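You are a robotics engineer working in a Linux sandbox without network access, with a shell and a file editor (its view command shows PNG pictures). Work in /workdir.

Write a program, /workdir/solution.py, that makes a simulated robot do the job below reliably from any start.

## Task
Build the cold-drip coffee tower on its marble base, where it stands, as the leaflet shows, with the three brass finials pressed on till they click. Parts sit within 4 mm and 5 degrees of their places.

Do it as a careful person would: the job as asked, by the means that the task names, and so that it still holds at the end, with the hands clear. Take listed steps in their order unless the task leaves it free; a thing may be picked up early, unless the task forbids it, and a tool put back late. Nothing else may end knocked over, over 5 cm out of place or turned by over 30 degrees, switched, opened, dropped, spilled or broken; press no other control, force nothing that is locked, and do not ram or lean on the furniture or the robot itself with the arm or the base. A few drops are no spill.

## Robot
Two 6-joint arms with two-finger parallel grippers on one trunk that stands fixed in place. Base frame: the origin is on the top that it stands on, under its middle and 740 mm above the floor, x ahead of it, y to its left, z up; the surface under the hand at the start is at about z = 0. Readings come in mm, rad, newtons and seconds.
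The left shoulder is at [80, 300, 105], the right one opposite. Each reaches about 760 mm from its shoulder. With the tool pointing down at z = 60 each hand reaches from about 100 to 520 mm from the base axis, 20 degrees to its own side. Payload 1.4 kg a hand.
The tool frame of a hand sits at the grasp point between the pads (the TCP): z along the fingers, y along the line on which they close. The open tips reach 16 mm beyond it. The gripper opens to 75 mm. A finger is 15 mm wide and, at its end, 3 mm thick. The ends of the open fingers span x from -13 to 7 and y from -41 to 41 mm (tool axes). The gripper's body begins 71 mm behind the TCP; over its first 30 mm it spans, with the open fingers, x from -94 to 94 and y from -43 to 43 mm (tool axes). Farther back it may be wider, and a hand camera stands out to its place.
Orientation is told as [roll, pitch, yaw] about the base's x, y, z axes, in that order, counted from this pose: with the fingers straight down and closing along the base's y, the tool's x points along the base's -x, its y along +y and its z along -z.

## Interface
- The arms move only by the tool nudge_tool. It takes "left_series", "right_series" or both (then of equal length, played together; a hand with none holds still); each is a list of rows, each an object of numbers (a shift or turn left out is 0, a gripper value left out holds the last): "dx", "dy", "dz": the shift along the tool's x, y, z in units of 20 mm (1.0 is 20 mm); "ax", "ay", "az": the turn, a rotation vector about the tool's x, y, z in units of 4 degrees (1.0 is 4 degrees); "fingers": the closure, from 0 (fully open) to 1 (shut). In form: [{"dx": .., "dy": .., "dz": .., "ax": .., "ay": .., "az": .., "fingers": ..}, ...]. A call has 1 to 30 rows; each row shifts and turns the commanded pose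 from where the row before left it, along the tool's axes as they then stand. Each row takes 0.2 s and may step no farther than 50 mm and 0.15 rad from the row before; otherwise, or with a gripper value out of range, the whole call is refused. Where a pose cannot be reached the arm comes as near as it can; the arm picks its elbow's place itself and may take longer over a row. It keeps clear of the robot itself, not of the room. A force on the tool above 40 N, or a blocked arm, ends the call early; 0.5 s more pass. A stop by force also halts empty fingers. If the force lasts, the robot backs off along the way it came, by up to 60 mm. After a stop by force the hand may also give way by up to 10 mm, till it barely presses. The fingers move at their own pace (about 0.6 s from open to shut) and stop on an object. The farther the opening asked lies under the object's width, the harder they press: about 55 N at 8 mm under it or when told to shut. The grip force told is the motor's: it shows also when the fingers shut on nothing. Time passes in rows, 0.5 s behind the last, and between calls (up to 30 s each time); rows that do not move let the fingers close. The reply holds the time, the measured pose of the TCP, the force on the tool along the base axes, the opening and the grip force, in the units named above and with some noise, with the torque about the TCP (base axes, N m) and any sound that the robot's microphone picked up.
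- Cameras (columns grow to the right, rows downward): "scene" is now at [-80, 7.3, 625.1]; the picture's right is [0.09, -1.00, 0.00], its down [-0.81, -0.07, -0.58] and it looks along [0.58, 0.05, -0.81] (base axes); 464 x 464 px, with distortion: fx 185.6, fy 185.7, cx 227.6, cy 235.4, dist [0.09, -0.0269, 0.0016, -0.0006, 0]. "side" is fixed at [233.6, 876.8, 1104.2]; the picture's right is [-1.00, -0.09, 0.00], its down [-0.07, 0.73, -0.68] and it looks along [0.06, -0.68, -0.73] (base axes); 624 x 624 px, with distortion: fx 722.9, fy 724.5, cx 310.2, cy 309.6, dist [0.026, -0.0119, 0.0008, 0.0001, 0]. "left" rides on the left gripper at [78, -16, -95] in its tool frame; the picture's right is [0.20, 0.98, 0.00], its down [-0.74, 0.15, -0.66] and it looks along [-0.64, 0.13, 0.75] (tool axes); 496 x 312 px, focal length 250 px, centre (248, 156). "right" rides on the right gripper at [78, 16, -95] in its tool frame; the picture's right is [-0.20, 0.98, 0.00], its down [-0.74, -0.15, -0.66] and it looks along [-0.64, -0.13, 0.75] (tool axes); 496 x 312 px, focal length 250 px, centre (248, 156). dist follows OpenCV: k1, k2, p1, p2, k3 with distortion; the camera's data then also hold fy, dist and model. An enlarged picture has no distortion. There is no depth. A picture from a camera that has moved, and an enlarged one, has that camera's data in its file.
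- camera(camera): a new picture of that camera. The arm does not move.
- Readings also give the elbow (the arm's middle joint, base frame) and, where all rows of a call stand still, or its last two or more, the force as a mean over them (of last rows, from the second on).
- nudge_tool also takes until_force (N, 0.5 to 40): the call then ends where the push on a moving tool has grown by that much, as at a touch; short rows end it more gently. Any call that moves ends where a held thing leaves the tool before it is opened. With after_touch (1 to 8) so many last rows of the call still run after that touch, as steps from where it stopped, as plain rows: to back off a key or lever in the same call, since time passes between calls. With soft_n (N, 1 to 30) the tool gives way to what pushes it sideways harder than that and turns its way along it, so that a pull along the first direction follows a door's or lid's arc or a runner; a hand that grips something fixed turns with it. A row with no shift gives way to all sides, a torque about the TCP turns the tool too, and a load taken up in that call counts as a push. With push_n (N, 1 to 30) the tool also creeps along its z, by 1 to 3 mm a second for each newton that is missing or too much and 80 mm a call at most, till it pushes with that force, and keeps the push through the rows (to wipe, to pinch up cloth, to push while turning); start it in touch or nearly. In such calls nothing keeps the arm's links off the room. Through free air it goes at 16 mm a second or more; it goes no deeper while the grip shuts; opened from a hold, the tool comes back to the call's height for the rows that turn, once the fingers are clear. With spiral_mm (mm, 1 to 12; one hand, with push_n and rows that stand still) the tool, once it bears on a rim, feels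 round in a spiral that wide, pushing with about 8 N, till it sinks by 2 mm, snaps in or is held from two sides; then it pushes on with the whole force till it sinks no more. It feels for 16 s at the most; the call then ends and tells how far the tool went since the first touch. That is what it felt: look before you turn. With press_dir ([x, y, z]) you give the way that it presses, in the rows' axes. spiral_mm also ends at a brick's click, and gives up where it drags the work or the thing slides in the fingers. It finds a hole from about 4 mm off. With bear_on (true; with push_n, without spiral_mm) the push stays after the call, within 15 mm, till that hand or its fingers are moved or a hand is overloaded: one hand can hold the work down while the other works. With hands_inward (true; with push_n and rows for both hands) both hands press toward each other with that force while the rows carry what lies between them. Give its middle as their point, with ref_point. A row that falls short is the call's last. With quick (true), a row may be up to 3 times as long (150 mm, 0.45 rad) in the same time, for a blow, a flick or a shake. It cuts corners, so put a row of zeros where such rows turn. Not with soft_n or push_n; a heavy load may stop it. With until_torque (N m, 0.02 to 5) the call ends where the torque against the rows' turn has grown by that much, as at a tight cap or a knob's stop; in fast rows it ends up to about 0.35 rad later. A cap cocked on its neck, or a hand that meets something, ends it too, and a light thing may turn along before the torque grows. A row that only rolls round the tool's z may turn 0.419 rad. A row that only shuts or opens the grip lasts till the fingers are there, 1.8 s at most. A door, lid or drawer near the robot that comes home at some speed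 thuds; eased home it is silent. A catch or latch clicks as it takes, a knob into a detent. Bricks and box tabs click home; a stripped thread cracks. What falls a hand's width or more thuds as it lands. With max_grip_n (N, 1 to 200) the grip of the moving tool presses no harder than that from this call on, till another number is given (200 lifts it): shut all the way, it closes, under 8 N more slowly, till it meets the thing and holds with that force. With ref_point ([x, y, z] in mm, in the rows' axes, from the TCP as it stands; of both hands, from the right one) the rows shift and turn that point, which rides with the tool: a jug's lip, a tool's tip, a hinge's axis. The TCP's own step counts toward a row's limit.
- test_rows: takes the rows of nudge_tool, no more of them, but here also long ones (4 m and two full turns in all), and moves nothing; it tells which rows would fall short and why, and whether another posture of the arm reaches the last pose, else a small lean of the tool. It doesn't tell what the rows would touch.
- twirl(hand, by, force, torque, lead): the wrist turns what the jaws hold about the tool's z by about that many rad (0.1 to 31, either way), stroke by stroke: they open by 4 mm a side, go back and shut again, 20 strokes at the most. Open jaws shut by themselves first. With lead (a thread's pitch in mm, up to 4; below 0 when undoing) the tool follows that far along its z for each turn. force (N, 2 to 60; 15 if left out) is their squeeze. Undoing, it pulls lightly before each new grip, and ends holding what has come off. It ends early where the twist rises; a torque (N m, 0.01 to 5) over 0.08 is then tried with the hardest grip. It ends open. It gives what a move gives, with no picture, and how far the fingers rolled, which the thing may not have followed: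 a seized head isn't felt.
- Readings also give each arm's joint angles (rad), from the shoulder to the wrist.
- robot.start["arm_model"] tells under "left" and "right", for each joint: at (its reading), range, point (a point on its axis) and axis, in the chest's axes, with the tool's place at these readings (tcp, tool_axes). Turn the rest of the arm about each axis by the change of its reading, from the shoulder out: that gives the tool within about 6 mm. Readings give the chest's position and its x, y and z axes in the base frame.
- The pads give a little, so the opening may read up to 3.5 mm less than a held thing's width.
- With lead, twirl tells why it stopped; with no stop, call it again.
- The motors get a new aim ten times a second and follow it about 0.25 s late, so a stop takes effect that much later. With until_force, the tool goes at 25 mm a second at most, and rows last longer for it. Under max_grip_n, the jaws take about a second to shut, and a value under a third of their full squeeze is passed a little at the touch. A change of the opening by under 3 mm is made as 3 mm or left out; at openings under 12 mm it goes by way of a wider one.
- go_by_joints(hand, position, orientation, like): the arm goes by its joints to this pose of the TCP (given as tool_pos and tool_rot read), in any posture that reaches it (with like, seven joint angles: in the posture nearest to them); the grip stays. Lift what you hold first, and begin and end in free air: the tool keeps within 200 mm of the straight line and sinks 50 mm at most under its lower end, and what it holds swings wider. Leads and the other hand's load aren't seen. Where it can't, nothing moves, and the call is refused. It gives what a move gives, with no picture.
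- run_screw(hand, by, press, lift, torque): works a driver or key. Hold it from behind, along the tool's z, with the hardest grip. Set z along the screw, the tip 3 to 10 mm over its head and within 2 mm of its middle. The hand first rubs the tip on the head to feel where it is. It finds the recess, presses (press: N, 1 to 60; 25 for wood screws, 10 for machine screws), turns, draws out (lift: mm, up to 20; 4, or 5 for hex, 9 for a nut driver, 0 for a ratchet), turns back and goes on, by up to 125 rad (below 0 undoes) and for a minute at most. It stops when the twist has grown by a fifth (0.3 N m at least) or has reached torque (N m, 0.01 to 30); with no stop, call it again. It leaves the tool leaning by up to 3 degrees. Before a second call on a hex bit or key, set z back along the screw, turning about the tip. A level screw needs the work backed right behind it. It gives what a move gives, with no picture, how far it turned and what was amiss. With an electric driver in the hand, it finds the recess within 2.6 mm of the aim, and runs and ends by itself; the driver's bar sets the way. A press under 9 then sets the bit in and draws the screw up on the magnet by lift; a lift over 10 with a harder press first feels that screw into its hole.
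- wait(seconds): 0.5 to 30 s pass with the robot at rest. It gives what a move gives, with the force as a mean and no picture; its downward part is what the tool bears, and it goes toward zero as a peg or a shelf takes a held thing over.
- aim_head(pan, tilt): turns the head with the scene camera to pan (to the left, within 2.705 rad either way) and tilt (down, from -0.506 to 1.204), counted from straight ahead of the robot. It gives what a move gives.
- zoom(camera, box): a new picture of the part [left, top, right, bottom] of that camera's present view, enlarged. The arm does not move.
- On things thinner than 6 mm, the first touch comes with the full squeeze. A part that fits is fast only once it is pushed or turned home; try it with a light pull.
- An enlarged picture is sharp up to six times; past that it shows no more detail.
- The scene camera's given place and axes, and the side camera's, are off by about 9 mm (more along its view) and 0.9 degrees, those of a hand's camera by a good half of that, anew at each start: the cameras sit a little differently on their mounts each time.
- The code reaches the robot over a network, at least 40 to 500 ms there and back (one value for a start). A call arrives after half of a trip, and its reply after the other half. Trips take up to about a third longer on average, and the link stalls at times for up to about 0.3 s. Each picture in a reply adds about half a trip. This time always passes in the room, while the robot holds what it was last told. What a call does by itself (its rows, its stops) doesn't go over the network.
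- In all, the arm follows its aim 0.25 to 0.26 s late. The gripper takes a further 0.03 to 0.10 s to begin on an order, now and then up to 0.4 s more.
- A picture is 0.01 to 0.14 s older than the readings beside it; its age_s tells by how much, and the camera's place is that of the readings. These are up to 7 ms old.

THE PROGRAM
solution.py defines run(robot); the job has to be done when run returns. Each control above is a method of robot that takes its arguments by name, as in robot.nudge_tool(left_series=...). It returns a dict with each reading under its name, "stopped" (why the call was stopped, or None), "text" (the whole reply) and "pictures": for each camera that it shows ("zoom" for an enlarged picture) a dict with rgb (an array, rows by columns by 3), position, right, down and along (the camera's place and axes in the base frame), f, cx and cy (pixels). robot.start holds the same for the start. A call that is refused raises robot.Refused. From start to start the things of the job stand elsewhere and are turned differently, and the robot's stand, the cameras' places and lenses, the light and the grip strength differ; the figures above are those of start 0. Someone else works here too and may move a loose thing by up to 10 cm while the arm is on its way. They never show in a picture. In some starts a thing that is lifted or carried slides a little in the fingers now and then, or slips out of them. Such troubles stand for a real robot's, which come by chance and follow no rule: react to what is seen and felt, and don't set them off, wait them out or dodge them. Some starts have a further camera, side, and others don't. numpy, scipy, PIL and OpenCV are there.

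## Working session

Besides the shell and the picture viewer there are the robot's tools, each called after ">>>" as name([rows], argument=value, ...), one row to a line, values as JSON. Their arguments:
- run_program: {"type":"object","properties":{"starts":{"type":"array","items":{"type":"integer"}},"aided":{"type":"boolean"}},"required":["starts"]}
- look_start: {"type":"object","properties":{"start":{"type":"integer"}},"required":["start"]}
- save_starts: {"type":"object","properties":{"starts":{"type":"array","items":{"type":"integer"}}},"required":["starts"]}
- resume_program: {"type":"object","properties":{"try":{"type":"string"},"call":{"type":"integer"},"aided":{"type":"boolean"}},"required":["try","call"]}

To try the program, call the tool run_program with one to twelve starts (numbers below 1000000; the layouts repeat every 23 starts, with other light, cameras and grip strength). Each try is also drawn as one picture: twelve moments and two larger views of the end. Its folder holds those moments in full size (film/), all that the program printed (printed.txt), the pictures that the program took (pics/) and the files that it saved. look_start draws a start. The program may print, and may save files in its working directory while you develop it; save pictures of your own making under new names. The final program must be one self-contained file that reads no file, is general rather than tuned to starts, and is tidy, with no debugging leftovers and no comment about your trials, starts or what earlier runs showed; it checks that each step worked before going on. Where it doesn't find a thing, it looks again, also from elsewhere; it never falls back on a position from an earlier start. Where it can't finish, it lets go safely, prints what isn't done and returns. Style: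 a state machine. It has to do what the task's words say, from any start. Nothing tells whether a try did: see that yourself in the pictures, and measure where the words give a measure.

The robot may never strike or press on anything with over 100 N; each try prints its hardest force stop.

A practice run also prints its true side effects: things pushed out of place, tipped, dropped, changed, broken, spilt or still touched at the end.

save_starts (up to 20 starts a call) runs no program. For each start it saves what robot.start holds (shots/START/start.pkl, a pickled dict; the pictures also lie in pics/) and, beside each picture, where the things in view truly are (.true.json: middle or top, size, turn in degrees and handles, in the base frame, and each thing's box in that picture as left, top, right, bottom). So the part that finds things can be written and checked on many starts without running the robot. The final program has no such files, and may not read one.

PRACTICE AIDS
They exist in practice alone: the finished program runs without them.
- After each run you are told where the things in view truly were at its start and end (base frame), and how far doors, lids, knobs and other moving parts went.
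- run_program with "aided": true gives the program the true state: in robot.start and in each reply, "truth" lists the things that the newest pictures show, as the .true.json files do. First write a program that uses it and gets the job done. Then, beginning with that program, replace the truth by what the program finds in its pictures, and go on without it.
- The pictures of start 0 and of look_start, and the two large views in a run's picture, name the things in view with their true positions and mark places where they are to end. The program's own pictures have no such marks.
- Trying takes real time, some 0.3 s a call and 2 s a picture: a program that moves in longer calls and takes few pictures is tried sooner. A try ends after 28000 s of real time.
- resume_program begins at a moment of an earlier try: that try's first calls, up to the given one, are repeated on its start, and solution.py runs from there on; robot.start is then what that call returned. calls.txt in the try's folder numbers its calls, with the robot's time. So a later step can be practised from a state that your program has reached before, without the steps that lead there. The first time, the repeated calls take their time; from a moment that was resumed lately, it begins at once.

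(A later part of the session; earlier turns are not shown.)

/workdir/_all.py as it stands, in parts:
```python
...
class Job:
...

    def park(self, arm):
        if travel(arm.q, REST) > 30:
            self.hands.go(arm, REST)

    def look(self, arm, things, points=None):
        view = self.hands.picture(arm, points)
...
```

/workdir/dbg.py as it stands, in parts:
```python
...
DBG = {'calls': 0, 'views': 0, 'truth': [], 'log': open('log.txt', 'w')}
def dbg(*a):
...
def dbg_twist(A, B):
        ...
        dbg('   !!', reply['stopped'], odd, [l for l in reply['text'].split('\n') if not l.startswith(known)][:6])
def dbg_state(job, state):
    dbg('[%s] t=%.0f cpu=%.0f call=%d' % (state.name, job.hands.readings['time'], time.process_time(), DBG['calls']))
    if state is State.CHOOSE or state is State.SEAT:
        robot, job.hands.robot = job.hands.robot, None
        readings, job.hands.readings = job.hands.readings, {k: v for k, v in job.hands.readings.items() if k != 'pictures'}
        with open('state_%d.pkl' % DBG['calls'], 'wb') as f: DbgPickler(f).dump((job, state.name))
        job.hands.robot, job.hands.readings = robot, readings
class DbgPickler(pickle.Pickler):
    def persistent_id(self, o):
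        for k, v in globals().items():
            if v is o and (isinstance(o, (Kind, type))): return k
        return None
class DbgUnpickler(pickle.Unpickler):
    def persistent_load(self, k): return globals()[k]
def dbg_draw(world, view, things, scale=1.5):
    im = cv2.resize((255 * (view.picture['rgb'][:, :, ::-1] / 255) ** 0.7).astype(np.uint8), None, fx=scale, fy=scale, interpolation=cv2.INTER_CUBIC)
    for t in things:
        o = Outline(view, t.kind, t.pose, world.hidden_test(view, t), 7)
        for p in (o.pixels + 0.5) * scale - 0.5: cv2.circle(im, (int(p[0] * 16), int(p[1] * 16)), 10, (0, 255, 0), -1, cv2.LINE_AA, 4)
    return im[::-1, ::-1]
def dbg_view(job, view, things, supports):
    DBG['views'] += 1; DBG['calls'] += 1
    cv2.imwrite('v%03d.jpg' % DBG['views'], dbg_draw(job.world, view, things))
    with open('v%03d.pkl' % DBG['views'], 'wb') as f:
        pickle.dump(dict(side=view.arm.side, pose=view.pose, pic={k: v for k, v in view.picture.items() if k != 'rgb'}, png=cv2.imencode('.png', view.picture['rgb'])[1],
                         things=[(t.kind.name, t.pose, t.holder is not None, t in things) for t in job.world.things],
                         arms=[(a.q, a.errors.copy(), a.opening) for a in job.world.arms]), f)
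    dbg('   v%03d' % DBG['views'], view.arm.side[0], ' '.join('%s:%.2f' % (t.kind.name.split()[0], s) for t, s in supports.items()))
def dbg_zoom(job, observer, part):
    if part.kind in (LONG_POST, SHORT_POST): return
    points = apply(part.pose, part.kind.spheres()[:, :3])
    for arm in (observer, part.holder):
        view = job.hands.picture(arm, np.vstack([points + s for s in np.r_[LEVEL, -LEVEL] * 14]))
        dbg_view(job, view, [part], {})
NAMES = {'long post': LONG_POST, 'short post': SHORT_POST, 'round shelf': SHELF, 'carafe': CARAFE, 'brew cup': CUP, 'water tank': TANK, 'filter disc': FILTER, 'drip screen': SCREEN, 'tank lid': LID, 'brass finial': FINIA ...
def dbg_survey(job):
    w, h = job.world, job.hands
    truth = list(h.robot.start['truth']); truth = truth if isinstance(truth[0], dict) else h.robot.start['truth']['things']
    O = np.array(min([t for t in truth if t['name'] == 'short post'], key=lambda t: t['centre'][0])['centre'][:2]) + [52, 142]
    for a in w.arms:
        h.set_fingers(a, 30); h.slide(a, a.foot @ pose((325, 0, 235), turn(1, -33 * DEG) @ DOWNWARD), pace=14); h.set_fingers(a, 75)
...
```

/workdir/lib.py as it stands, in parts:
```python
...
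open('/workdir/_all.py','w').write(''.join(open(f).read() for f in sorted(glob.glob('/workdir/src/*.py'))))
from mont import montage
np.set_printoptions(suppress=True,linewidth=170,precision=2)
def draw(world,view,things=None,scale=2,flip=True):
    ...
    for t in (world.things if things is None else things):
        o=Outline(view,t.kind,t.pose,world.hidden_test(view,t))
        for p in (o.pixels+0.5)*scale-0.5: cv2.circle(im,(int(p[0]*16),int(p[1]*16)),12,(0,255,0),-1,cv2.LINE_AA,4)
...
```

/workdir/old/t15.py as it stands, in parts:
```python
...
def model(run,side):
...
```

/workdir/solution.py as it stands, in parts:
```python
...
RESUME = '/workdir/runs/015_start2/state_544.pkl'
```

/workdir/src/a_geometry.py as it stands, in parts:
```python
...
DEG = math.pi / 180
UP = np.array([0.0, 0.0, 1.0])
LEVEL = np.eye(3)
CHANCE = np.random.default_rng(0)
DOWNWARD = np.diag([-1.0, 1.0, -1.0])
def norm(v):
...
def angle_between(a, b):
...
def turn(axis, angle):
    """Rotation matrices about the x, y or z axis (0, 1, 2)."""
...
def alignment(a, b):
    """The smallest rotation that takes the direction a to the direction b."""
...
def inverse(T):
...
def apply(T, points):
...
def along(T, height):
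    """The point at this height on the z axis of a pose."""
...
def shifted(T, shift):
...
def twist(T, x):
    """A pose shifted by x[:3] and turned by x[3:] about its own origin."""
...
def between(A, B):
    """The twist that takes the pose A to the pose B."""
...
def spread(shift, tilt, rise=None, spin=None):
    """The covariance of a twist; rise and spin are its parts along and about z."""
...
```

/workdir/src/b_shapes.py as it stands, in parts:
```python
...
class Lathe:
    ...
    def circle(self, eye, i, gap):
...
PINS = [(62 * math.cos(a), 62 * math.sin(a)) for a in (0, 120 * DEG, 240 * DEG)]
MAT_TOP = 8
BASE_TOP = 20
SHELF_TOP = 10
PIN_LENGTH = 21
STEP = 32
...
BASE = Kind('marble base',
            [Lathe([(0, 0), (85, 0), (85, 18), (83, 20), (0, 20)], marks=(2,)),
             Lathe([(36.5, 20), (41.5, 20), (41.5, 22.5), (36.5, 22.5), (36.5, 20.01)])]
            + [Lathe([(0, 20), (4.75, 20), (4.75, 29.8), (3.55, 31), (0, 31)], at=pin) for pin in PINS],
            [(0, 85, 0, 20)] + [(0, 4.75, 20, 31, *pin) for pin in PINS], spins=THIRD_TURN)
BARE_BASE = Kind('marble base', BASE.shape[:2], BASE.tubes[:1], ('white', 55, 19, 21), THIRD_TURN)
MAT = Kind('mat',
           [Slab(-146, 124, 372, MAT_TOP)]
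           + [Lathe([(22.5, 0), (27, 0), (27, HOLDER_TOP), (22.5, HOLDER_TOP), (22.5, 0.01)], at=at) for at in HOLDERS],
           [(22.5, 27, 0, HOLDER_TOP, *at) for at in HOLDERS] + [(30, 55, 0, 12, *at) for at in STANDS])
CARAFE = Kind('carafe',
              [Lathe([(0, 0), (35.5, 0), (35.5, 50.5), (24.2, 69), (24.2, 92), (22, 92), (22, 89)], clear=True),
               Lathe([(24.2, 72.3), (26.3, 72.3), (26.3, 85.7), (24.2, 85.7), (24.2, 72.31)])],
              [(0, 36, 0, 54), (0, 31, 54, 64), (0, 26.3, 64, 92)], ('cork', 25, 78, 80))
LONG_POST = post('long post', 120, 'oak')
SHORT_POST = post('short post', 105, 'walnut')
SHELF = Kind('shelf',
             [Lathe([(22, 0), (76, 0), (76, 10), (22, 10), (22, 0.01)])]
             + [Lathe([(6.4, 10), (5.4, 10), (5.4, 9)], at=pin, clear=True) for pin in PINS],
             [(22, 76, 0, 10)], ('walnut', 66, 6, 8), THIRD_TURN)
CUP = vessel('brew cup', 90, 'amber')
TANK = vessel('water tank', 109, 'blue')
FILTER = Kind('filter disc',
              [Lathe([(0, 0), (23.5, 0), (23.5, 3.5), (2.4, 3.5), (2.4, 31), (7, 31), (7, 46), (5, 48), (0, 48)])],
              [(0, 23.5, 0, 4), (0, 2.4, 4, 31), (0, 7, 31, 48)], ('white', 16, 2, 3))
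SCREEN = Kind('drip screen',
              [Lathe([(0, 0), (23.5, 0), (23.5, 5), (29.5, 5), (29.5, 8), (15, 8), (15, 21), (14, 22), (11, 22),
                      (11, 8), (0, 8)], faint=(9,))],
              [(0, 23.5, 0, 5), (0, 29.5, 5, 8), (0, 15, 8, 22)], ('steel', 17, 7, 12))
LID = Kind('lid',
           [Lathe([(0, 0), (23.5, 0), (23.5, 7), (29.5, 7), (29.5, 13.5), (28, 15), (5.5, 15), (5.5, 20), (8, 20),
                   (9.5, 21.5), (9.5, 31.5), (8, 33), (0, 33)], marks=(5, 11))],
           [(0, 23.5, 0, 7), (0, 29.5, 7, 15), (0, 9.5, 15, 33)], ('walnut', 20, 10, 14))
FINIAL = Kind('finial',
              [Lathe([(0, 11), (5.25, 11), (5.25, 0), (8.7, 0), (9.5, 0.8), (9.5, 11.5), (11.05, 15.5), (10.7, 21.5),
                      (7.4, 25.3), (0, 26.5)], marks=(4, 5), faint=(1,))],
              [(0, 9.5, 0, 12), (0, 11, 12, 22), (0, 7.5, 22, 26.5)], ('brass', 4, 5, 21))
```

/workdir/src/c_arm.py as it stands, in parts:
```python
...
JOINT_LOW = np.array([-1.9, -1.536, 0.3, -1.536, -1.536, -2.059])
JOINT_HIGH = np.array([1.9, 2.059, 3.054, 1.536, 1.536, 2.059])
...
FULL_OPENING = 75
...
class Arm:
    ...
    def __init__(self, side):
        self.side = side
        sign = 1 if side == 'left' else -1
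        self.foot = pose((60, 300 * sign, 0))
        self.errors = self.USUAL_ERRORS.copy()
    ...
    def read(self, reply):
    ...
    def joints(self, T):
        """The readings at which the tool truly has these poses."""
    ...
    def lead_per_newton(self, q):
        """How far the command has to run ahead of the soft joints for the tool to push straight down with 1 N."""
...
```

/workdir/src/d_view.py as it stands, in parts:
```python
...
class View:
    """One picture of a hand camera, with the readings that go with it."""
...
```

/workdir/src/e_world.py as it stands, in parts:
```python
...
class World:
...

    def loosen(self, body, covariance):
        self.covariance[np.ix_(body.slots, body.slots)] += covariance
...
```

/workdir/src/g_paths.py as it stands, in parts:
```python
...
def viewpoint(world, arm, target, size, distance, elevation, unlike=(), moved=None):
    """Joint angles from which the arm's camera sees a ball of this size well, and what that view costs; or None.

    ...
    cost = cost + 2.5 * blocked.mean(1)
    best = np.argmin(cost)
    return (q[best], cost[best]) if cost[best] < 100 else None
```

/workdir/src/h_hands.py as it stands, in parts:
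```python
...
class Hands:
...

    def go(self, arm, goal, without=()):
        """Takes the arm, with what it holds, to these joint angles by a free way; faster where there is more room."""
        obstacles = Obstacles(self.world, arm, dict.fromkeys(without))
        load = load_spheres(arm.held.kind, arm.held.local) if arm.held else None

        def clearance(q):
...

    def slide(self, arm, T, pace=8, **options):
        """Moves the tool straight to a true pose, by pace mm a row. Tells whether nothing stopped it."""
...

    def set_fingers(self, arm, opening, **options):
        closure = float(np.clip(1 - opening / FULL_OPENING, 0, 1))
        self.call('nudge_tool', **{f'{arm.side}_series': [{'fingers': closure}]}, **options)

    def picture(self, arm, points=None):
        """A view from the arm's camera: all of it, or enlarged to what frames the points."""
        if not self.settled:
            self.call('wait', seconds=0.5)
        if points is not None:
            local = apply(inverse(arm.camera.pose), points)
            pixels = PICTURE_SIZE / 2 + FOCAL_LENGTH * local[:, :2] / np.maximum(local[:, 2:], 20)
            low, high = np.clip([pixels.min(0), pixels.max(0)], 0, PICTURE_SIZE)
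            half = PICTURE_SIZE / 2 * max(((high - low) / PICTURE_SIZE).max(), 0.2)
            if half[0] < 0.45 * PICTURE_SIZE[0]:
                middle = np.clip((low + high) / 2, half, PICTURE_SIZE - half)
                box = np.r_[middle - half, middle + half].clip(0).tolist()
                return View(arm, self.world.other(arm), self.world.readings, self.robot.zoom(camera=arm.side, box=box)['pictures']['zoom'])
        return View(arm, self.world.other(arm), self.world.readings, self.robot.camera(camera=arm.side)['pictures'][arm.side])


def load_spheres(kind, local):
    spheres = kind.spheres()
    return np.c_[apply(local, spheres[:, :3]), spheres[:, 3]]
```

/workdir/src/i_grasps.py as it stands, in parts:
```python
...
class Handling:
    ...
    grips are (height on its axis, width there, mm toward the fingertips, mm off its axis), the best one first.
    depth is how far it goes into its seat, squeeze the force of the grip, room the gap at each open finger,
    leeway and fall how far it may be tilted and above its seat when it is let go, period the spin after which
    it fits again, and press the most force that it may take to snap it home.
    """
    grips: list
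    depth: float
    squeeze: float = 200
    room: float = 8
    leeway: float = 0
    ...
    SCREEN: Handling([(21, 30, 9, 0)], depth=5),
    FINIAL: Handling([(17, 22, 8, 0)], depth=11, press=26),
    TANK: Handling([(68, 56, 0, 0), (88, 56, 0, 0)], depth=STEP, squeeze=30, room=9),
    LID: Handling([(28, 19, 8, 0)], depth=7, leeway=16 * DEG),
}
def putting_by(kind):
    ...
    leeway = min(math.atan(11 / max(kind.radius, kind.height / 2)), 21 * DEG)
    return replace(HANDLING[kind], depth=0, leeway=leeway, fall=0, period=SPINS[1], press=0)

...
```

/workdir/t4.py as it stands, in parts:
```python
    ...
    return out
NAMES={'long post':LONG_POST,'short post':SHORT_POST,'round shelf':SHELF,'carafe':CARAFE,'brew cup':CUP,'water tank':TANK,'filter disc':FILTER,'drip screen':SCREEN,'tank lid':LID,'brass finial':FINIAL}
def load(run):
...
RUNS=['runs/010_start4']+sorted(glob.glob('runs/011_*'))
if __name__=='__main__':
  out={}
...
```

```bash
cd /workdir && python - <<'EOF'
p='/workdir/src/e_world.py'; s=open(p).read()
s=s.rstrip('\n')+'\n\n\n'
s=s.replace('''    def loosen(self, body, covariance):''','''    def lose(self, thing):
        """Gives up a thing that is not where it was; it may be anywhere in a box round that place."""
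        self.things.remove(thing)
        top = MAT_TOP + max(thing.kind.height, thing.kind.radius)
        self.uncharted.append(thing.middle * [1, 1, 0] + np.array([(-130, -130, -top), (130, 130, top)]))

    def loosen(self, body, covariance):''')
open(p,'w').write(s)

p='/workdir/src/c_arm.py'; s=open(p).read()
s=s.replace("        sign = 1 if side == 'left' else -1\n","        self.sign = sign = 1 if side == 'left' else -1\n")
open(p,'w').write(s)

p='/workdir/src/g_paths.py'; s=open(p).read()
s=s.replace("sees a ball of this size well, and what that view costs; or None.","sees a ball of this size well, or None.")
s=s.replace("    best = np.argmin(cost)\n    return (q[best], cost[best]) if cost[best] < 100 else None","    return q[np.argmin(cost)] if cost.min() < 100 else None")
open(p,'w').write(s)

p='/workdir/src/h_hands.py'; s=open(p).read()
s=s.replace('''    def go(self, arm, goal, without=()):
        """Takes the arm, with what it holds, to these joint angles by a free way; faster where there is more room."""
        obstacles = Obstacles(self.world, arm, dict.fromkeys(without))
        load = load_spheres(arm.held.kind, arm.held.local) if arm.held else None
''','''    def go(self, arm, goal):
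        """Takes the arm, with what it holds, to these joint angles by a free way; faster where there is more room."""
        load = load_spheres(arm.held.kind, arm.held.local) if arm.held else None
        outside = Obstacles(self.world, arm).clearance(arm.q[None], arm.opening, load)[0] > 0
        obstacles = Obstacles(self.world, arm, wary=outside)
''')
s=s.replace('''    def slide(self, arm, T,''','''    def park(self, arm):
        if travel(arm.q, REST) > 30:
            self.go(arm, REST)

    def slide(self, arm, T,''')
s=s.replace('''    def set_fingers(self, arm, opening, **options):
        closure = float(np.clip(1 - opening / FULL_OPENING, 0, 1))
        self.call('nudge_tool', **{f'{arm.side}_series': [{'fingers': closure}]}, **options)
''','''    def set_fingers(self, arm, opening, **options):
        if abs(opening - arm.opening) > 1.5:
            closure = float(np.clip(1 - opening / FULL_OPENING, 0, 1))
            self.call('nudge_tool', **{f'{arm.side}_series': [{'fingers': closure}]}, **options)
''')
old=s[s.index('    def picture(self'):s.index('def load_spheres')]
new='''    def picture(self, arm, points=None):
        """A view from the arm's camera: all of it, or enlarged to what frames the points."""
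        if not self.settled:
            self.call('wait', seconds=0.5)
        box = None if points is None else framing(apply(inverse(arm.camera.pose), points))
        if box:
            picture = self.robot.zoom(camera=arm.side, box=box)['pictures']['zoom']
        else:
            picture = self.robot.camera(camera=arm.side)['pictures'][arm.side]
        DBG['calls'] += 1  #dbg
        return View(arm, self.world.other(arm), self.world.readings, picture)


def framing(points):
    """The box of a hand camera's picture that frames points given in its axes; None if that is nearly all of it."""
    pixels = PICTURE_SIZE / 2 + FOCAL_LENGTH * points[:, :2] / np.maximum(points[:, 2:], 20)
    low, high = np.clip([pixels.min(0), pixels.max(0)], 0, PICTURE_SIZE)
    share = max(((high - low) / PICTURE_SIZE).max(), 0.2)
    if share > 0.9:
        return None
    half = share * PICTURE_SIZE / 2
    middle = np.clip((low + high) / 2, half, PICTURE_SIZE - half)
    return np.r_[middle - half, middle + half].clip(0).tolist()


'''
s=s.replace(old,new)
open(p,'w').write(s)

p='/workdir/src/i_grasps.py'; s=open(p).read()
s=s.replace('''    depth is how far it goes into its seat, squeeze the force of the grip, room the gap at each open finger,
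    leeway and fall how far it may be tilted and above its seat when it is let go, period the spin after which
    it fits again, and press the most force that it may take to snap it home.
''','''    depth is how far it goes into its seat and proud how far short of that it may stop, squeeze the force of the grip,
    room the gap at each open finger, leeway and fall how far it may be tilted and above its seat when it is let go,
    period the spin after which it fits again, and press the most force that it may take to snap it home.
''')
s=s.replace("    depth: float\n","    depth: float\n    proud: float = 2.5\n")
s=s.replace("depth=11, press=26)","depth=11, proud=4.5, press=26)").replace("depth=7, leeway=16","depth=7, proud=4, leeway=16").replace("depth=0, leeway=leeway","depth=0, proud=8, leeway=leeway")
open(p,'w').write(s)
EOF
cat > src/j_eyes.py <<'EOF'
# ----------------------------------------------------------------------------------------------------- looking

KIT = {SHELF: 2, TANK: 1, CUP: 1, LONG_POST: 3, SHORT_POST: 3, CARAFE: 1, LID: 1, FILTER: 1, SCREEN: 1, FINIAL: 3}
# Spots on the table that the left camera looks at in a survey; the right one takes their mirror images.
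SURVEY_SPOTS = [(420, 20), (420, 20), (520, 200), (480, 380), (480, 380), (300, 380), (220, 200), (220, -60)]


def frame_round(kind, poses, margin):
    """Points that a picture has to frame to show a thing at all these poses with a margin."""
    spheres = kind.spheres()
    points = apply(np.array(poses), spheres[:, :3]).reshape(-1, 1, 3)
    return (points + (margin + spheres[:, 3].max()) * np.r_[LEVEL, -LEVEL]).reshape(-1, 3)


class Eyes:
    """Aims the hand cameras and brings what they see into the world model."""

    def __init__(self, hands):
        self.hands, self.world = hands, hands.world
        self.aims = []

    def missing(self):
        """How many parts of each kind have not been found."""
        counts = {kind: count - sum(thing.kind is kind for thing in self.world.things) for kind, count in KIT.items()}
        return {kind: count for kind, count in counts.items() if count}

    def aim(self, arm, spot, size, distance, elevation, unlike=(), spared=()):
        """Takes the camera to where it sees a spot from another side than before. Tells whether there is such a place."""
        unlike = [*unlike, *(eye for aimed, eye in self.aims if norm(aimed - spot) < 30)]
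        q = viewpoint(self.world, arm, spot, size, distance, elevation, unlike, dict.fromkeys(spared))
        if q is None:
            return False
        self.hands.go(arm, q)
        self.hands.set_fingers(arm, FULL_OPENING)
        self.aims.append((spot, arm.camera.pose[:3, 3]))
        return True

    def look(self, arm, things, points=None, leeway=None):
        """Takes a picture and measures the things in it. Returns the support for each that shows."""
        view = self.hands.picture(arm, points)
        supports = self.world.observe(view, things, leeway)
        dbg_view(self.world, view, things, supports)  #dbg
        return supports

    def nearest_arm(self, spot):
        """The arm that is to look at a spot, with the other one out of its way."""
        arm = min(self.world.arms, key=lambda arm: norm(arm.foot[:3, 3] - spot) + CHANCE.uniform(0, 120))
        self.hands.park(self.world.other(arm))
        return arm

    def survey(self):
        """Looks over the whole table with both arms for the base and for all parts that are missing."""
        world, views = self.world, []
        world.uncharted = [PARTS_ANYWHERE]
        for arm in world.arms:
            self.hands.park(world.other(arm))
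            views += [self.hands.picture(arm) for x, y in SURVEY_SPOTS
                      if self.aim(arm, np.array([x, arm.sign * y, 20]), 100, 310, 52 * DEG)]
        dbg_views(views)  #dbg
        if not world.base:
            self.calibrate(views)
            self.find_base(views)
        self.search(views)
        world.uncharted = []

    def calibrate(self, views):
        """Learns each camera's colour cast, and its place on the hand from the fingers, which all its views share."""
        for arm in self.world.arms:
            own = [view for view in views if view.arm is arm]
            if len(own) < 3:
                raise Setback(f'the {arm.side} camera has too few views')
            arm.colour_cast = colour_cast(own)
            blend = dict(own[0].picture, rgb=np.mean([view.picture['rgb'] for view in own], 0))
            if not self.world.measure_fingers(View(arm, self.world.other(arm), None, blend)):
                raise Setback(f'the {arm.side} camera does not make out its fingers')

    def find_base(self, views):
        """Finds the marble base by its colour and rim, then its pins; the mat lies square under it."""
        world = self.world
        for view in world.revisit(views):
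            view.pose = view.arm.camera.pose
        search = Search(world, views)
        for poses in search.suspects(BARE_BASE, 4):
            T = pose(poses[0][:3, 3])
            sights = search.sights(BARE_BASE, T, 5)
            fits = [world.fit(view, BARE_BASE, T, [], spread(20, 3 * DEG)) for view, _ in sights]
            dbg('   base?', T[:3, 3], [fit and round(fit.support, 2) for fit in fits])  #dbg
            if sum(fit.support > 0.66 for fit in fits if fit) > 2:
                break
        else:
            raise Setback('the marble base is not in sight')
        world.base = base = world.add(BARE_BASE, T, spread(20, 0.05 * DEG, 0.5, 2 * DEG))
        for view in world.revisit([view for view, _ in sights] + views):
            world.measure(view, base)
        world.mat = world.add(MAT, pose(base.pose[:3, 3]), spread(3, 0.01 * DEG, 0.1, 1 * DEG), anchor=base)
        spun = base.pose @ pose(R=turn(2, np.arange(-60, 60, 2) * DEG))
        matches = [search.edge_match(sights, BASE, T, np.zeros((1, 3)), 1)[0] for T in spun]
        base.kind, base.local = BASE, spun[np.argmax(matches)]
        dbg('   base', base.pose[:3, 3], 'spin', np.argmax(matches) * 2 - 60, np.round(np.max(matches) - np.percentile(matches, [90, 50]), 2))  #dbg
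        for view in world.revisit(views):
            world.observe(view, [base, world.mat])

    def search(self, views):
        """Finds the missing parts in the views and measures them there."""
        world = self.world
        for view in world.revisit(views):
            world.lock(view)
        search = Search(world, views)
        found = [thing for kind, count in self.missing().items() for thing in search.find(kind, count)]
        for view in world.revisit(views):
            supports = world.observe(view, found)
            dbg_view(world, view, found, supports)  #dbg
        return found

    def search_round(self, box):
        """Looks from three sides for what has gone astray in an uncharted box."""
        spot = box.mean(0) + 20 * UP
        arm = self.nearest_arm(spot)
        views = [self.hands.picture(arm) for _ in range(3) if self.aim(arm, spot, 160, 290, 55 * DEG)]
        dbg_views(views)  #dbg
        if views:
            self.search(views)

    def inspect(self, thing):
        """Takes a close look at a thing to tell how it lies; it is lost if that doesn't show it."""
        world, kind = self.world, thing.kind
        arm = self.nearest_arm(thing.middle)
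        if not self.aim(arm, thing.middle, max(kind.height, 2 * kind.radius), 190, 50 * DEG, spared=[thing]):
            thing.sure = True
            return
        self.look(arm, [])
        view = self.hands.picture(arm, frame_round(kind, [thing.pose], 22))
        dbg_views([view])  #dbg
        world.lose(thing)
        for thing in Search(world, [view]).find(kind, 1):
            support = world.measure(view, thing)
            dbg_view(world, view, [thing], {thing: support or 0})  #dbg
            thing.sure = True
            world.uncharted.pop()


EOF
cat > src/k_job.py <<'EOF'
# --------------------------------------------------------------------------------------------------------- job

MOST_SETBACKS = 10
ABSENT = 0.48
GIVE_PER_NEWTON = 0.35
SLIP = spread(5, 8 * DEG)
NUDGE = spread(6, 6 * DEG, 3)


@dataclass(eq=False)
class Step:
    """A step of the leaflet: a part of this kind goes to this point of the parts that the carrying steps placed."""
    name: str
    kind: Kind
    carriers: list
    point: tuple
    part: Body = None
    setbacks: int = 0
    failed: list = field(default_factory=list)

    def seat(self):
        """The pose that the part is to have: level, and turned to the pins where several parts carry it."""
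        points = np.array([apply(step.part.pose, np.array([self.point], float))[0] for step in self.carriers])
        spokes = (points - points.mean(0)) @ [1, 1j, 0]
        spin = np.angle(np.vdot(np.array(PINS) @ [1, 1j], spokes)) if len(points) > 1 else 0
        return pose(points.mean(0), turn(2, spin))

    def fits(self, part):
        """Whether a part sits well in this step's place."""
        seat = self.seat()
        return (norm(part.middle - along(seat, self.kind.height / 2)) < 3.2
                and angle_between(part.pose[:3, 2], UP) < 4 * DEG)

    def below(self):
        """The steps that carry this one, and those that carry them."""
        return self.carriers + [step for carrier in self.carriers for step in carrier.below()]


def leaflet(base):
    """The steps in their order."""
    base = Step('base', BASE, [], (), base)
    carafe = Step('carafe', CARAFE, [base], (0, 0, BASE_TOP))
    long_posts = [Step(f'long post {i + 1}', LONG_POST, [base], (*pin, BASE_TOP)) for i, pin in enumerate(PINS)]
    lower = Step('lower shelf', SHELF, long_posts, (0, 0, LONG_POST.height - PIN_LENGTH))
    cup = Step('brew cup', CUP, [lower], (0, 0, SHELF_TOP - STEP))
    disc = Step('filter disc', FILTER, [cup], (0, 0, STEP + 3))
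    screen = Step('drip screen', SCREEN, [cup], (0, 0, CUP.height - HANDLING[SCREEN].depth))
    short_posts = [Step(f'short post {i + 1}', SHORT_POST, [below], (0, 0, LONG_POST.height - PIN_LENGTH + SHELF_TOP))
                   for i, below in enumerate(long_posts)]
    upper = Step('upper shelf', SHELF, short_posts, (0, 0, SHORT_POST.height - PIN_LENGTH))
    finials = [Step(f'finial {i + 1}', FINIAL, [below], (0, 0, SHORT_POST.height - PIN_LENGTH + SHELF_TOP))
               for i, below in enumerate(short_posts)]
    tank = Step('water tank', TANK, [upper], (0, 0, SHELF_TOP - STEP))
    lid = Step('lid', LID, [tank], (0, 0, TANK.height - HANDLING[LID].depth))
    return [carafe, long_posts[0], long_posts[2], long_posts[1], lower, cup, disc, screen, *short_posts, upper,
            *finials, tank, lid]


class State(Enum):
    RISE = auto()
    SURVEY = auto()
    CHOOSE = auto()
    FIND = auto()
    REACH = auto()
    GRASP = auto()
    CARRY = auto()
    SEAT = auto()
    PRESS = auto()
    RELEASE = auto()
    CHECK = auto()
    RECOVER = auto()
    WITHDRAW = auto()
    END = auto()


class Job:
    """The state machine. Each state is the method of that name and returns the next; a setback leads to RECOVER."""

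    def __init__(self, robot):
        self.robot, self.world = robot, World(robot.start)
        self.hands = Hands(robot, self.world)
        self.eyes = Eyes(self.hands)
        self.step = Step('survey', None, [], ())
        self.steps, self.plan, self.fit, self.empty_sag = [], None, None, None

    def run(self, state=State.RISE):
        while state is not State.END:
            dbg_state(self, state)  #dbg
            try:
                state = getattr(self, state.name.lower())()
            except (Setback, self.robot.Refused) as setback:
                print(f'{self.step.name}: {setback}')
                dbg('SETBACK', self.step.name, setback)  #dbg
                self.step.setbacks += 1
                state = State.RECOVER if self.step.setbacks < 2 * MOST_SETBACKS else State.END
        undone = [step.name for step in self.steps if not step.part] if self.steps else ['the whole tower']
        print('Not done: ' + ', '.join(undone) if undone else 'The tower is built.')

    @property
    def handling(self):
        return HANDLING[self.step.kind] if self.plan.rest is None else putting_by(self.step.kind)

    def goal(self):
        return self.step.seat() if self.plan.rest is None else self.plan.rest

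    def target(self, height):
        """The tool's pose that has the part so high over its goal."""
        return shifted(self.goal() @ self.fit, height * UP) @ inverse(self.plan.part.local)

    def offset(self):
        return between(self.goal() @ self.fit, self.plan.part.pose)

    def loose_parts(self):
        placed = [step.part for step in self.steps]
        return [thing for thing in self.world.things if thing.kind in KIT and thing not in placed]

    def landmarks(self):
        """The things that show where the goal is, the one that bears the part first."""
        if self.plan.rest is not None:
            return [self.world.mat]
        steps = self.step.below() + [step for step in self.steps if step.kind is SHELF and step.part]
        parts = [step.part for step in steps if along(step.part.pose, step.kind.height)[2] > self.goal()[2, 3] - 125]
        return list(dict.fromkeys(parts))

    def watch(self, leeway, own=True):
        """Measures the part and its goal with the idle arm's camera and the working one's. Returns the part's supports."""
        arm, part = self.plan.arm, self.plan.part
        things, frame = self.landmarks() + [part], frame_round(part.kind, [part.pose, self.goal()], 25)
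        cameras = [(arm, None)] * own + [(self.world.other(arm), frame)]
        supports = [self.eyes.look(camera, things, points, {part: leeway}).get(part) for camera, points in cameras]
        dbg('   offset', dbg_twist(self.goal() @ self.fit, part.pose), 'F', arm.force, 'doubt %.2f' % self.world.doubt(part, things[0]))  #dbg
        return [support for support in supports if support is not None]

    def post_observer(self, height):
        """Takes the idle arm's camera to a new view of the spot so high over the goal."""
        arm, part = self.plan.arm, self.plan.part
        return self.eyes.aim(self.world.other(arm), self.goal()[:3, 3] + height * UP, max(2 * part.kind.radius, 40),
                             200, 35 * DEG, [arm.camera.pose[:3, 3]], [part])

    def rise(self):
        """Lifts the hands from among the parts."""
        for arm in self.world.arms:
            self.hands.set_fingers(arm, 30)
            if not self.hands.slide(arm, arm.foot @ pose((325, 0, 235), turn(1, -33 * DEG) @ DOWNWARD), 14):
                raise Setback(f'the {arm.side} hand was stopped as it rose')
        return State.SURVEY

    def survey(self):
        """Finds the base and the parts, and looks again from other sides while some are missing."""
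        for _ in range(3):
            self.eyes.survey()
            if not self.eyes.missing():
                break
        self.steps = leaflet(self.world.base)
        return State.CHOOSE

    def choose(self):
        """Takes the next step of the leaflet and plans which arm takes which part, and how."""
        world, step = self.world, next((step for step in self.steps if not step.part), None)
        if step is None or step.setbacks >= MOST_SETBACKS:
            return State.WITHDRAW
        self.step, self.plan = step, None
        parts = [thing for thing in self.loose_parts() if thing.kind is step.kind]
        if world.uncharted or not parts or not all(thing.sure for thing in world.things):
            return State.FIND
        leaning = [part for part in parts if 5 * DEG < angle_between(part.pose[:3, 2], UP) < 30 * DEG]
        self.plan = (leaning and plan_move(world, leaning, step.seat(), step.failed)
                     or plan_move(world, parts, step.seat(), step.failed)
                     or cheapest(filter(None, (plan_detour(world, part, step.seat(), step.failed) for part in parts))))
        if not self.plan:
            for part in parts:
                part.sure = False
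            raise Setback('no grasp serves')
        dbg(step.name, self.plan.arm.side, 'cost', round(self.plan.cost, 1), 'slant', round(math.atan2(-self.plan.grasp[2, 0], -self.plan.grasp[2, 2]) / DEG), 'from', self.plan.part.middle.round(), self.plan.part.pose[:3, 2], 'rest', self.plan.rest is not None and self.plan.rest[:3, 2:].T)  #dbg
        return State.REACH

    def find(self):
        """Looks for a lost part round its last place, at a doubtful one closely, or else over the whole table."""
        world = self.world
        doubtful = [thing for thing in world.things if not thing.sure]
        if world.uncharted:
            self.step.setbacks += 1
            self.eyes.search_round(world.uncharted[-1])
            world.uncharted.pop()
            if self.eyes.missing() and not world.uncharted:
                self.eyes.survey()
        elif doubtful:
            self.eyes.inspect(doubtful[0])
        else:
            self.step.setbacks += 2
            self.eyes.survey()
        return State.CHOOSE

    def reach(self):
        """Brings the open hand up to the part, and sees that it and its neighbours are still there."""
        world, arm, part = self.world, self.plan.arm, self.plan.part
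        opening = HANDLING[part.kind].opening
        self.hands.park(world.other(arm))
        self.hands.set_fingers(arm, min(opening, arm.opening))
        self.hands.go(arm, arm.joints(stand_off(world, arm, part.pose @ self.plan.grasp, opening)))
        world.loosen(part, spread(2, 1 * DEG, 0.5))
        near = [thing for thing in world.things if norm(thing.middle - part.middle) < 110 + thing.kind.radius]
        supports = self.eyes.look(arm, near, leeway={part: NUDGE})
        if supports.get(part, 1) < ABSENT:
            world.lose(part)
            raise Setback('the part is not where it was')
        if supports.get(part, 1) < world.LEAST_SUPPORT:
            part.sure = False
            raise Setback('the part does not lie as it did')
        self.hands.set_fingers(arm, opening)
        return State.GRASP

    def grasp(self):
        """Closes in on the part, grips it, lifts it and measures how it sits in the hand."""
        world, hands, arm, part = self.world, self.hands, self.plan.arm, self.plan.part
        handling, tool = HANDLING[part.kind], part.pose @ self.plan.grasp
        start = stand_off(world, arm, tool, arm.opening)
        hands.steer(arm, start, 3, 2)
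        hands.steer(arm, twist(start, 0.6 * between(start, tool)), 1, 1)
        if self.eyes.look(arm, [part]).get(part, 1) < ABSENT:
            part.sure = False
            hands.slide(arm, start)
            raise Setback('the part is not between the fingers')
        hands.steer(arm, part.pose @ self.plan.grasp, 1, 3, 6)
        hands.set_fingers(arm, 0, max_grip_n=handling.squeeze)
        dbg('   gap', arm.opening, 'for', handling.grips[0][1])  #dbg
        if not handling.holds(arm.opening):
            part.sure = False
            hands.set_fingers(arm, handling.opening)
            hands.slide(arm, start)
            raise Setback('the fingers have missed the part')
        local = inverse(arm.tool()) @ part.pose
        world.put(part, shifted(local, [0, -(local @ self.plan.grasp)[1, 3], 0]), spread(1.5, 2 * DEG), holder=arm)
        arm.held, self.empty_sag = part, arm.sag
        hands.steer(arm, shifted(arm.tool(), handling.rise * UP), 2.5, 3, 6)
        self.eyes.look(arm, [part], leeway={part: SLIP})
        dbg('   in hand', dbg_twist(inverse(self.plan.grasp), part.local), 'gap', arm.opening)  #dbg
        return State.CARRY

    def carry(self):
        """Brings the part over its goal, and has the idle arm look on until both are known well."""
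        world, arm, part = self.world, self.plan.arm, self.plan.part
        cost, self.fit = plan_placing(world, arm, self.goal(), self.handling)
        if np.isinf(cost):
            self.put_by()
            return State.CARRY
        self.hands.park(world.other(arm))
        self.hands.go(arm, arm.joints(self.target(self.handling.depth + HOVER)))
        world.loosen(part, spread(1, 1.5 * DEG))
        self.eyes.look(arm, self.landmarks() + [part], leeway={part: SLIP})
        for _ in range(3 if self.plan.rest is None else 0):
            if self.post_observer(self.handling.depth + HOVER):
                supports = self.watch(SLIP, own=False)
                if max(supports, default=0) >= world.LEAST_SUPPORT and world.doubt(part, self.landmarks()[0]) < 0.9:
                    break
        return State.SEAT

    def put_by(self):
        """Changes the plan so that the part in the hand is set down for a new grasp."""
        plan = plan_putting_by(self.world, self.plan, self.step.seat())
        if not plan:
            raise Setback('the part cannot be set down as it is held')
        self.plan = plan

    def seat(self):
        """Lowers the part into its seat; where it catches, it is rocked under a light push."""
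        hands, arm, handling = self.hands, self.plan.arm, self.handling
        hands.steer(arm, self.target(handling.depth + 6), 1, 2)
        self.watch(SLIP)
        hands.steer(arm, self.target(handling.depth + 3), 0.6, 4)
        hands.heard, push = '', 0
        while (height := self.offset()[2] + GIVE_PER_NEWTON * push) > handling.fall + 0.8:
            if push:
                self.rock(height, push)
            else:
                self.lower(height)
            dbg('   push', push, 'reads', dbg_twist(self.goal() @ self.fit, self.plan.part.pose), 'F', arm.force)  #dbg
            left = self.offset()[2] + GIVE_PER_NEWTON * push
            if left > height - 1.5:
                if left < handling.fall + handling.proud:
                    break
                push += 1.5
                if push > 6:
                    raise Setback('the part does not go into its place')
        if push:
            hands.slide(arm, self.target(self.offset()[2] + GIVE_PER_NEWTON * push), push=0.3, learn=0)
        self.world.strain(arm)
        self.watch(SLIP)
        if norm(self.offset()[:2]) > handling.proud + 1 or self.offset()[2] > handling.fall + handling.proud + 1:
            raise Setback('the part is not in its place')
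        return State.PRESS if handling.press else State.RELEASE

    def lower(self, height):
        """One step down, a short one where the part enters its seat; the arm's drift aside is partly made good."""
        arm, handling = self.plan.arm, self.handling
        aim = max(height - (5 if height > handling.depth - 4 else 12), handling.fall or -3)
        if not self.hands.slide(arm, self.target(aim), 3, learn=0):
            raise Setback('the hand was stopped as it lowered the part')
        arm.sag = arm.sag + 0.3 * (arm.joints(self.target(self.offset()[2])) - arm.q)

    def rock(self, height, push):
        """Circles the part a little while it is pushed down, so that its chamfers can guide it."""
        a = np.arange(15) * math.pi / 3
        circles = (2 + push / 2) * np.sin(a * 3 / 14)[:, None] * np.c_[np.cos(a), np.sin(a), 0 * a]
        way = self.plan.arm.joints(shifted(self.target(height), circles))
        if not self.hands.follow(self.plan.arm, way, push=push, learn=0):
            raise Setback('the hand was stopped as it rocked the part')

    def press(self):
        """Pushes a finial straight down in short pulses, harder each time, until it is heard to click."""
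        arm = self.plan.arm
        for rows, force in enumerate(np.linspace(19, self.handling.press, 3), 2):
            q = arm.joints(self.target(self.offset()[2]))
            forces = np.r_[4, 8, 10, np.full(rows, force), 10, 5, 2]
            commands = q + arm.sag + forces[:, None] * arm.lead_per_newton(q)
            self.hands.play(arm, np.clip(commands, JOINT_LOW + 0.004, JOINT_HIGH - 0.004))
            dbg('   press', force, self.hands.heard, 'reads', dbg_twist(self.goal() @ self.fit, self.plan.part.pose), 'F', arm.force)  #dbg
            if 'snap' in self.hands.heard:
                self.step.part = self.plan.part
                return State.RELEASE
        raise Setback('the finial does not click')

    def release(self):
        """Takes the strain off the arm, opens the fingers and backs off."""
        world, arm, part = self.world, self.plan.arm, self.plan.part
        arm.sag = self.empty_sag
        self.hands.slide(arm, self.target(self.offset()[2] - 1), learn=0)
        self.hands.set_fingers(arm, self.handling.opening)
        arm.held = None
        settled = self.goal() @ pose(R=self.fit[:3, :3] @ alignment(UP, self.fit[2, :3]))
        world.put(part, settled, spread(1.5, 1.5 * DEG, 3, 0.5 * DEG), anchor=self.landmarks()[0])
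        world.strain(arm)
        if not self.hands.slide(arm, stand_off(world, arm, arm.tool(), arm.opening), 6):
            raise Setback('the hand was stopped as it left the part')
        return State.CHECK

    def check(self):
        """Sees whether the part sits in its place; if not, it counts as a loose part again."""
        part = self.plan.part
        if self.plan.rest is not None:
            part.sure = False
            self.step.setbacks += 1
            return State.CHOOSE
        supports = self.watch(NUDGE)
        for _ in range(2):
            if not (max(supports, default=0) >= self.world.LEAST_SUPPORT and self.step.fits(part)):
                if self.post_observer(part.kind.height):
                    supports += self.watch(NUDGE, own=False)
        if not self.step.part:
            if max(supports, default=1) < ABSENT:
                self.world.lose(part)
                raise Setback('the part has not stayed in its place')
            if not self.step.fits(part):
                raise Setback('the part sits askew')
        self.step.part = part
        self.eyes.aims.clear()
        return State.CHOOSE

    def recover(self):
        """After a setback: a part that is still in the hand is lifted clear and tried again, or put by."""
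        if not self.steps:
            return State.SURVEY if self.step.setbacks < MOST_SETBACKS else State.WITHDRAW
        if not self.plan:
            return State.CHOOSE
        world, arm, part = self.world, self.plan.arm, self.plan.part
        self.step.failed.append(self.plan)
        if not arm.held:
            return State.CHOOSE
        self.hands.call('wait', seconds=1)
        if arm.opening < 3:
            print(f'{self.step.name}: the part has slipped out of the fingers')
            arm.held, arm.sag = None, self.empty_sag
            world.lose(part)
            return State.CHOOSE
        world.strain(arm)
        self.hands.slide(arm, shifted(arm.tool(), self.clearing_lift() * UP), 5, learn=0)
        self.eyes.look(arm, [part], leeway={part: SLIP})
        if self.step.setbacks % 4 == 0 or self.step.setbacks >= MOST_SETBACKS:
            self.put_by()
        return State.CARRY

    def clearing_lift(self):
        """How far the part in the hand has to rise to be clear of its goal."""
        rise = self.handling.depth + HOVER - (self.plan.part.pose - self.goal())[2, 3]
        return max(rise, 8) if norm((self.plan.part.pose - self.goal())[:2, 3]) < 30 else 8

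    def withdraw(self):
        """Takes both hands clear of the tower."""
        for arm in sorted(self.world.arms, key=lambda arm: bool(self.plan) and arm is self.plan.arm):
            self.hands.park(arm)
        return State.END


def run(robot):
    Job(robot).run()
EOF
python - <<'EOF'
s=open('/workdir/dbg.py').read()
head=s[:s.index('def dbg_state')]
new=head+'''def dbg_state(job, state):
    w = job.world
    dbg('[%s] t=%.0f cpu=%.0f call=%d' % (state.name, w.readings['time'], time.process_time(), DBG['calls']))
    if state in (State.CHOOSE, State.SEAT, State.RECOVER):
        robot = job.robot; job.hands.robot = job.robot = None
        readings, w.readings = w.readings, {k: v for k, v in w.readings.items() if k != 'pictures'}
        with open('state_%d.pkl' % DBG['calls'], 'wb') as f: DbgPickler(f).dump((job, state.name))
        job.hands.robot = job.robot = robot; w.readings = readings
    if STOP and eval(STOP): raise KeyError('stop')
class DbgPickler(pickle.Pickler):
    def persistent_id(self, o):
        if isinstance(o, (Kind, type)):
            for k, v in globals().items():
                if v is o: return k
        return None
class DbgUnpickler(pickle.Unpickler):
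    def persistent_load(self, k): return globals()[k]
def dbg_draw(world, view, things, scale=1.5):
    im = cv2.resize((255 * (view.picture['rgb'][:, :, ::-1] / 255) ** 0.7).astype(np.uint8), None, fx=scale, fy=scale, interpolation=cv2.INTER_CUBIC)
    for t in things:
        o = Outline(view, t.kind, t.pose, world.hidden_test(view, [t]), 7)
        for p in (o.pixels + 0.5) * scale - 0.5: cv2.circle(im, (int(p[0] * 16), int(p[1] * 16)), 10, (0, 255, 0), -1, cv2.LINE_AA, 4)
    return im[::-1, ::-1]
def dbg_pack(view):
    return dict(side=view.arm.side, pose=view.pose, pic={k: v for k, v in view.picture.items() if k != 'rgb'}, png=cv2.imencode('.png', view.picture['rgb'])[1],
                readings={k: v for k, v in view.readings.items() if k != 'pictures'})
def dbg_views(views):
    with open('set_%d.pkl' % DBG['calls'], 'wb') as f: pickle.dump([dbg_pack(v) for v in views], f)
    dbg('   set_%d' % DBG['calls'], len(views))
def dbg_view(world, view, things, supports):
    DBG['views'] += 1
    cv2.imwrite('v%03d.jpg' % DBG['views'], dbg_draw(world, view, things))
    with open('v%03d.pkl' % DBG['views'], 'wb') as f:
        pickle.dump(dict(dbg_pack(view), things=[(t.kind.name, t.pose, t.holder is not None, t in things) for t in world.things],
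                         arms=[(a.q, a.errors.copy(), a.opening) for a in world.arms]), f)
    dbg('   v%03d' % DBG['views'], view.arm.side[0], 'lock', getattr(view, 'locked', None), ' '.join('%s:%.2f' % (t.kind.name.split()[0], s) for t, s in supports.items()))
STOP = ''
def run(robot):
    try:
        if RESUME:
            with open(RESUME, 'rb') as f: job, state = DbgUnpickler(f).load()
            job.hands.robot = job.robot = robot; DBG['calls'] = int(RESUME.split('_')[-1][:-4])
            job.run(State[state])
        else:
            Job(robot).run()
    except Exception:
        dbg(traceback.format_exc()); print(traceback.format_exc()[-300:])
'''
open('/workdir/dbg.py','w').write(new)
s=open('/workdir/lib.py').read()
s=s.replace("from mont import","DBG={'calls':0}; VERBOSE=[False]\ndef dbg(*a):\n    if VERBOSE[0]: print(*a)\ndef dbg_view(*a): pass\ndef dbg_views(*a): pass\nfrom mont import").replace("world.hidden_test(view,t)","world.hidden_test(view,[t])")
open('/workdir/lib.py','w').write(s)
EOF
cat > t20.py <<'EOF'
# offline survey from recorded views
from t4 import *
class H: pass
def report(w,s):
    tr=truth(s); O=np.array([t for t in tr if t['name']=='short post'][0]['centre'][:2])+[52,142]
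    tt=[(NAMES[t['name']],w.base.pose[:3,3]+np.array(t['centre'])-np.r_[O+[70,0],8],t['tilt']) for t in tr]; out=[]
    for t in w.things[2:]:
        d,tl=min([(norm(c-t.middle),tl) for k,c,tl in tt if k is t.kind]+[(999,0)]); tilt=angle_between(t.pose[:3,2],UP)/DEG
        if d>4 or abs(tilt-tl)>5 or not t.sure and t.kind is not FINIAL: out.append('%s%s(%.0f,%d/%d)'%(t.kind.name,'' if t.sure else '?',d,tilt,tl))
    return (w.base.pose[:2,3]-O-[70,0]).round(1),out
if __name__=='__main__':
  for run in [RUNS[int(i)] for i in sys.argv[1:]]:
    s=int(run.split('start')[1]); w,views=load(run); t0=time.time(); h=H(); h.world=w; e=Eyes(h)
    views=[views[i] for i in [0,1,2,3,4,5,6,7,9,10,11,12,13,14,15,16]]
    VERBOSE[0]=True; e.calibrate(views); e.find_base(views); VERBOSE[0]=False; t1=time.time(); e.search(views)
    print(s,'%.0f+%.0fs'%(t1-t0,time.time()-t1),*report(w,s),'missing',{k.name:n for k,n in e.missing().items()},flush=True)
EOF
export OMP_NUM_THREADS=1; (python t20.py 0 1 2 3 4 5 > /tmp/a.txt 2>&1 &) ; python t20.py 6 7 8 9 10 11 12 2>&1 | tail -50; cat /tmp/a.txt
```

```text
   base? [406. -24.   8.] [np.float64(0.81), np.float64(0.85), np.float64(0.82), np.float64(0.82), np.float64(0.83)]
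   base [426.73   2.05   7.94] spin 0 [7.13 7.82]
20 10+48s [-0.3  2.2] ['lid(5,10/12)', 'drip screen?(5,2/0)', 'finial?(259,83/84)'] missing {}
   base? [382. 102.   8.] [np.float64(0.82), np.float64(0.76), np.float64(0.84), np.float64(0.79), np.float64(0.78)]
   base [379.37 101.38   7.84] spin 0 [2.62 3.27]
21 8+53s [-1.3  0.5] ['shelf?(2,0/0)', 'lid(4,2/0)', 'filter disc(4,14/15)', 'drip screen?(3,5/0)', 'finial?(96,83/84)'] missing {}
   base? [430.  12.   8.] [np.float64(0.8), np.float64(0.81), np.float64(0.84), np.float64(0.84), np.float64(0.8)]
   base [421.05   4.96   7.92] spin 0 [6.73 7.22]
3 10+51s [-6.4  5.1] ['lid(5,0/0)', 'drip screen?(5,7/0)', 'finial?(117,83/84)'] missing {}
   base? [418. 102.   8.] [np.float64(0.78), np.float64(0.78), np.float64(0.73), np.float64(0.79), np.float64(0.84)]
   base [372.47 104.05   7.95] spin 0 [5.21 5.87]
32 10+47s [-9.   2.6] ['lid(5,1/0)', 'filter disc?(9,21/22)', 'drip screen(4,1/0)', 'finial?(223,81/84)'] missing {}
   base? [418.  12.   8.] [np.float64(0.79), np.float64(0.79), np.float64(0.81), np.float64(0.84), np.float64(0.77)]
   base [425.12   0.11   7.93] spin 2 [7.24 7.82]
5 11+56s [-3.3  0.2] ['lid(5,1/0)', 'filter disc?(3,14/16)', 'drip screen?(5,6/0)', 'finial?(192,81/84)', 'finial?(5,81/84)'] missing {}
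   base? [412. -12.   8.] [np.float64(0.82), np.float64(0.79), np.float64(0.83), np.float64(0.82), np.float64(0.8)]
   base [420.93  -2.96   7.91] spin 0 [7.03 7.78]
6 11+59s [-7.  -3.2] ['water tank?(4,90/90)', 'lid(5,10/13)', 'drip screen?(5,2/0)', 'finial?(127,83/84)'] missing {}
   base? [424.   0.   8.] [np.float64(0.83), np.float64(0.77), np.float64(0.84), np.float64(0.81), np.float64(0.82)]
   base [418.77  -1.14   7.91] spin 0 [6.6  7.56]
7 11+56s [-10.9  -1.6] ['lid(5,1/0)', 'drip screen?(4,1/0)', 'finial?(77,84/84)'] missing {}
   base? [388.  96.   8.] [np.float64(0.79), np.float64(0.83), np.float64(0.75), np.float64(0.83), np.float64(0.78)]
   base [386.51 104.88   7.89] spin 2 [5.86 6.47]
4 10+49s [6.5 5. ] ['shelf?(1,0/0)', 'long post(16,13/0)', 'lid(5,0/0)', 'filter disc?(18,0/0)', 'drip screen?(4,2/0)', 'finial?(220,81/84)'] missing {'finial': 1}
   base? [418.  48.   8.] [np.float64(0.78), np.float64(0.78), np.float64(0.85), np.float64(0.8), np.float64(0.75)]
   base [433.49  50.81   7.79] spin -2 [0.67 1.03]
0 10+48s [ 5.  -0.2] ['lid(6,0/0)', 'filter disc(4,0/0)', 'drip screen?(4,4/0)', 'finial?(278,81/84)'] missing {}
   base? [436. -24.   8.] [np.float64(0.78), np.float64(0.81), np.float64(0.83), np.float64(0.77), np.float64(0.8)]
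   base [432.85 -50.94   7.88] spin 0 [6.23 6.71]
1 8+51s [3.9 0.1] ['lid?(8,1/0)', 'drip screen?(5,2/0)', 'finial?(81,83/84)'] missing {}
   base? [424.  30.   8.] [np.float64(0.8), np.float64(0.73), np.float64(0.85), np.float64(0.81), np.float64(0.8)]
   base [423.64  56.93   7.81] spin 2 [5.17 5.88]
13 11+53s [-3.9  6.8] ['shelf(4,0/0)', 'water tank(4,0/0)', 'lid(8,1/0)', 'filter disc(5,0/0)', 'drip screen?(6,6/0)', 'finial?(232,81/84)'] missing {'shelf': 1}
   base? [418.  48.   8.] [np.float64(0.78), np.float64(0.78), np.float64(0.83), np.float64(0.8), np.float64(0.77)]
   base [428.47  49.6    7.84] spin 0 [5.   5.57]
15 11+56s [-1.2 -0.7] ['shelf?(2,0/0)', 'lid(4,0/0)', 'filter disc(4,1/0)', 'drip screen?(3,4/0)', 'finial?(165,80/180)'] missing {}
   base? [358. 108.   8.] [np.float64(0.83), np.float64(0.76), np.float64(0.82), np.float64(0.78), np.float64(0.76)]
   base [385.57  99.53   7.81] spin 4 [0.85 1.52]
18 11+55s [ 5.  -0.4] ['long post(16,14/0)', 'lid(6,0/0)', 'filter disc?(9,0/0)', 'drip screen?(3,1/0)', 'finial?(121,81/85)'] missing {}
```

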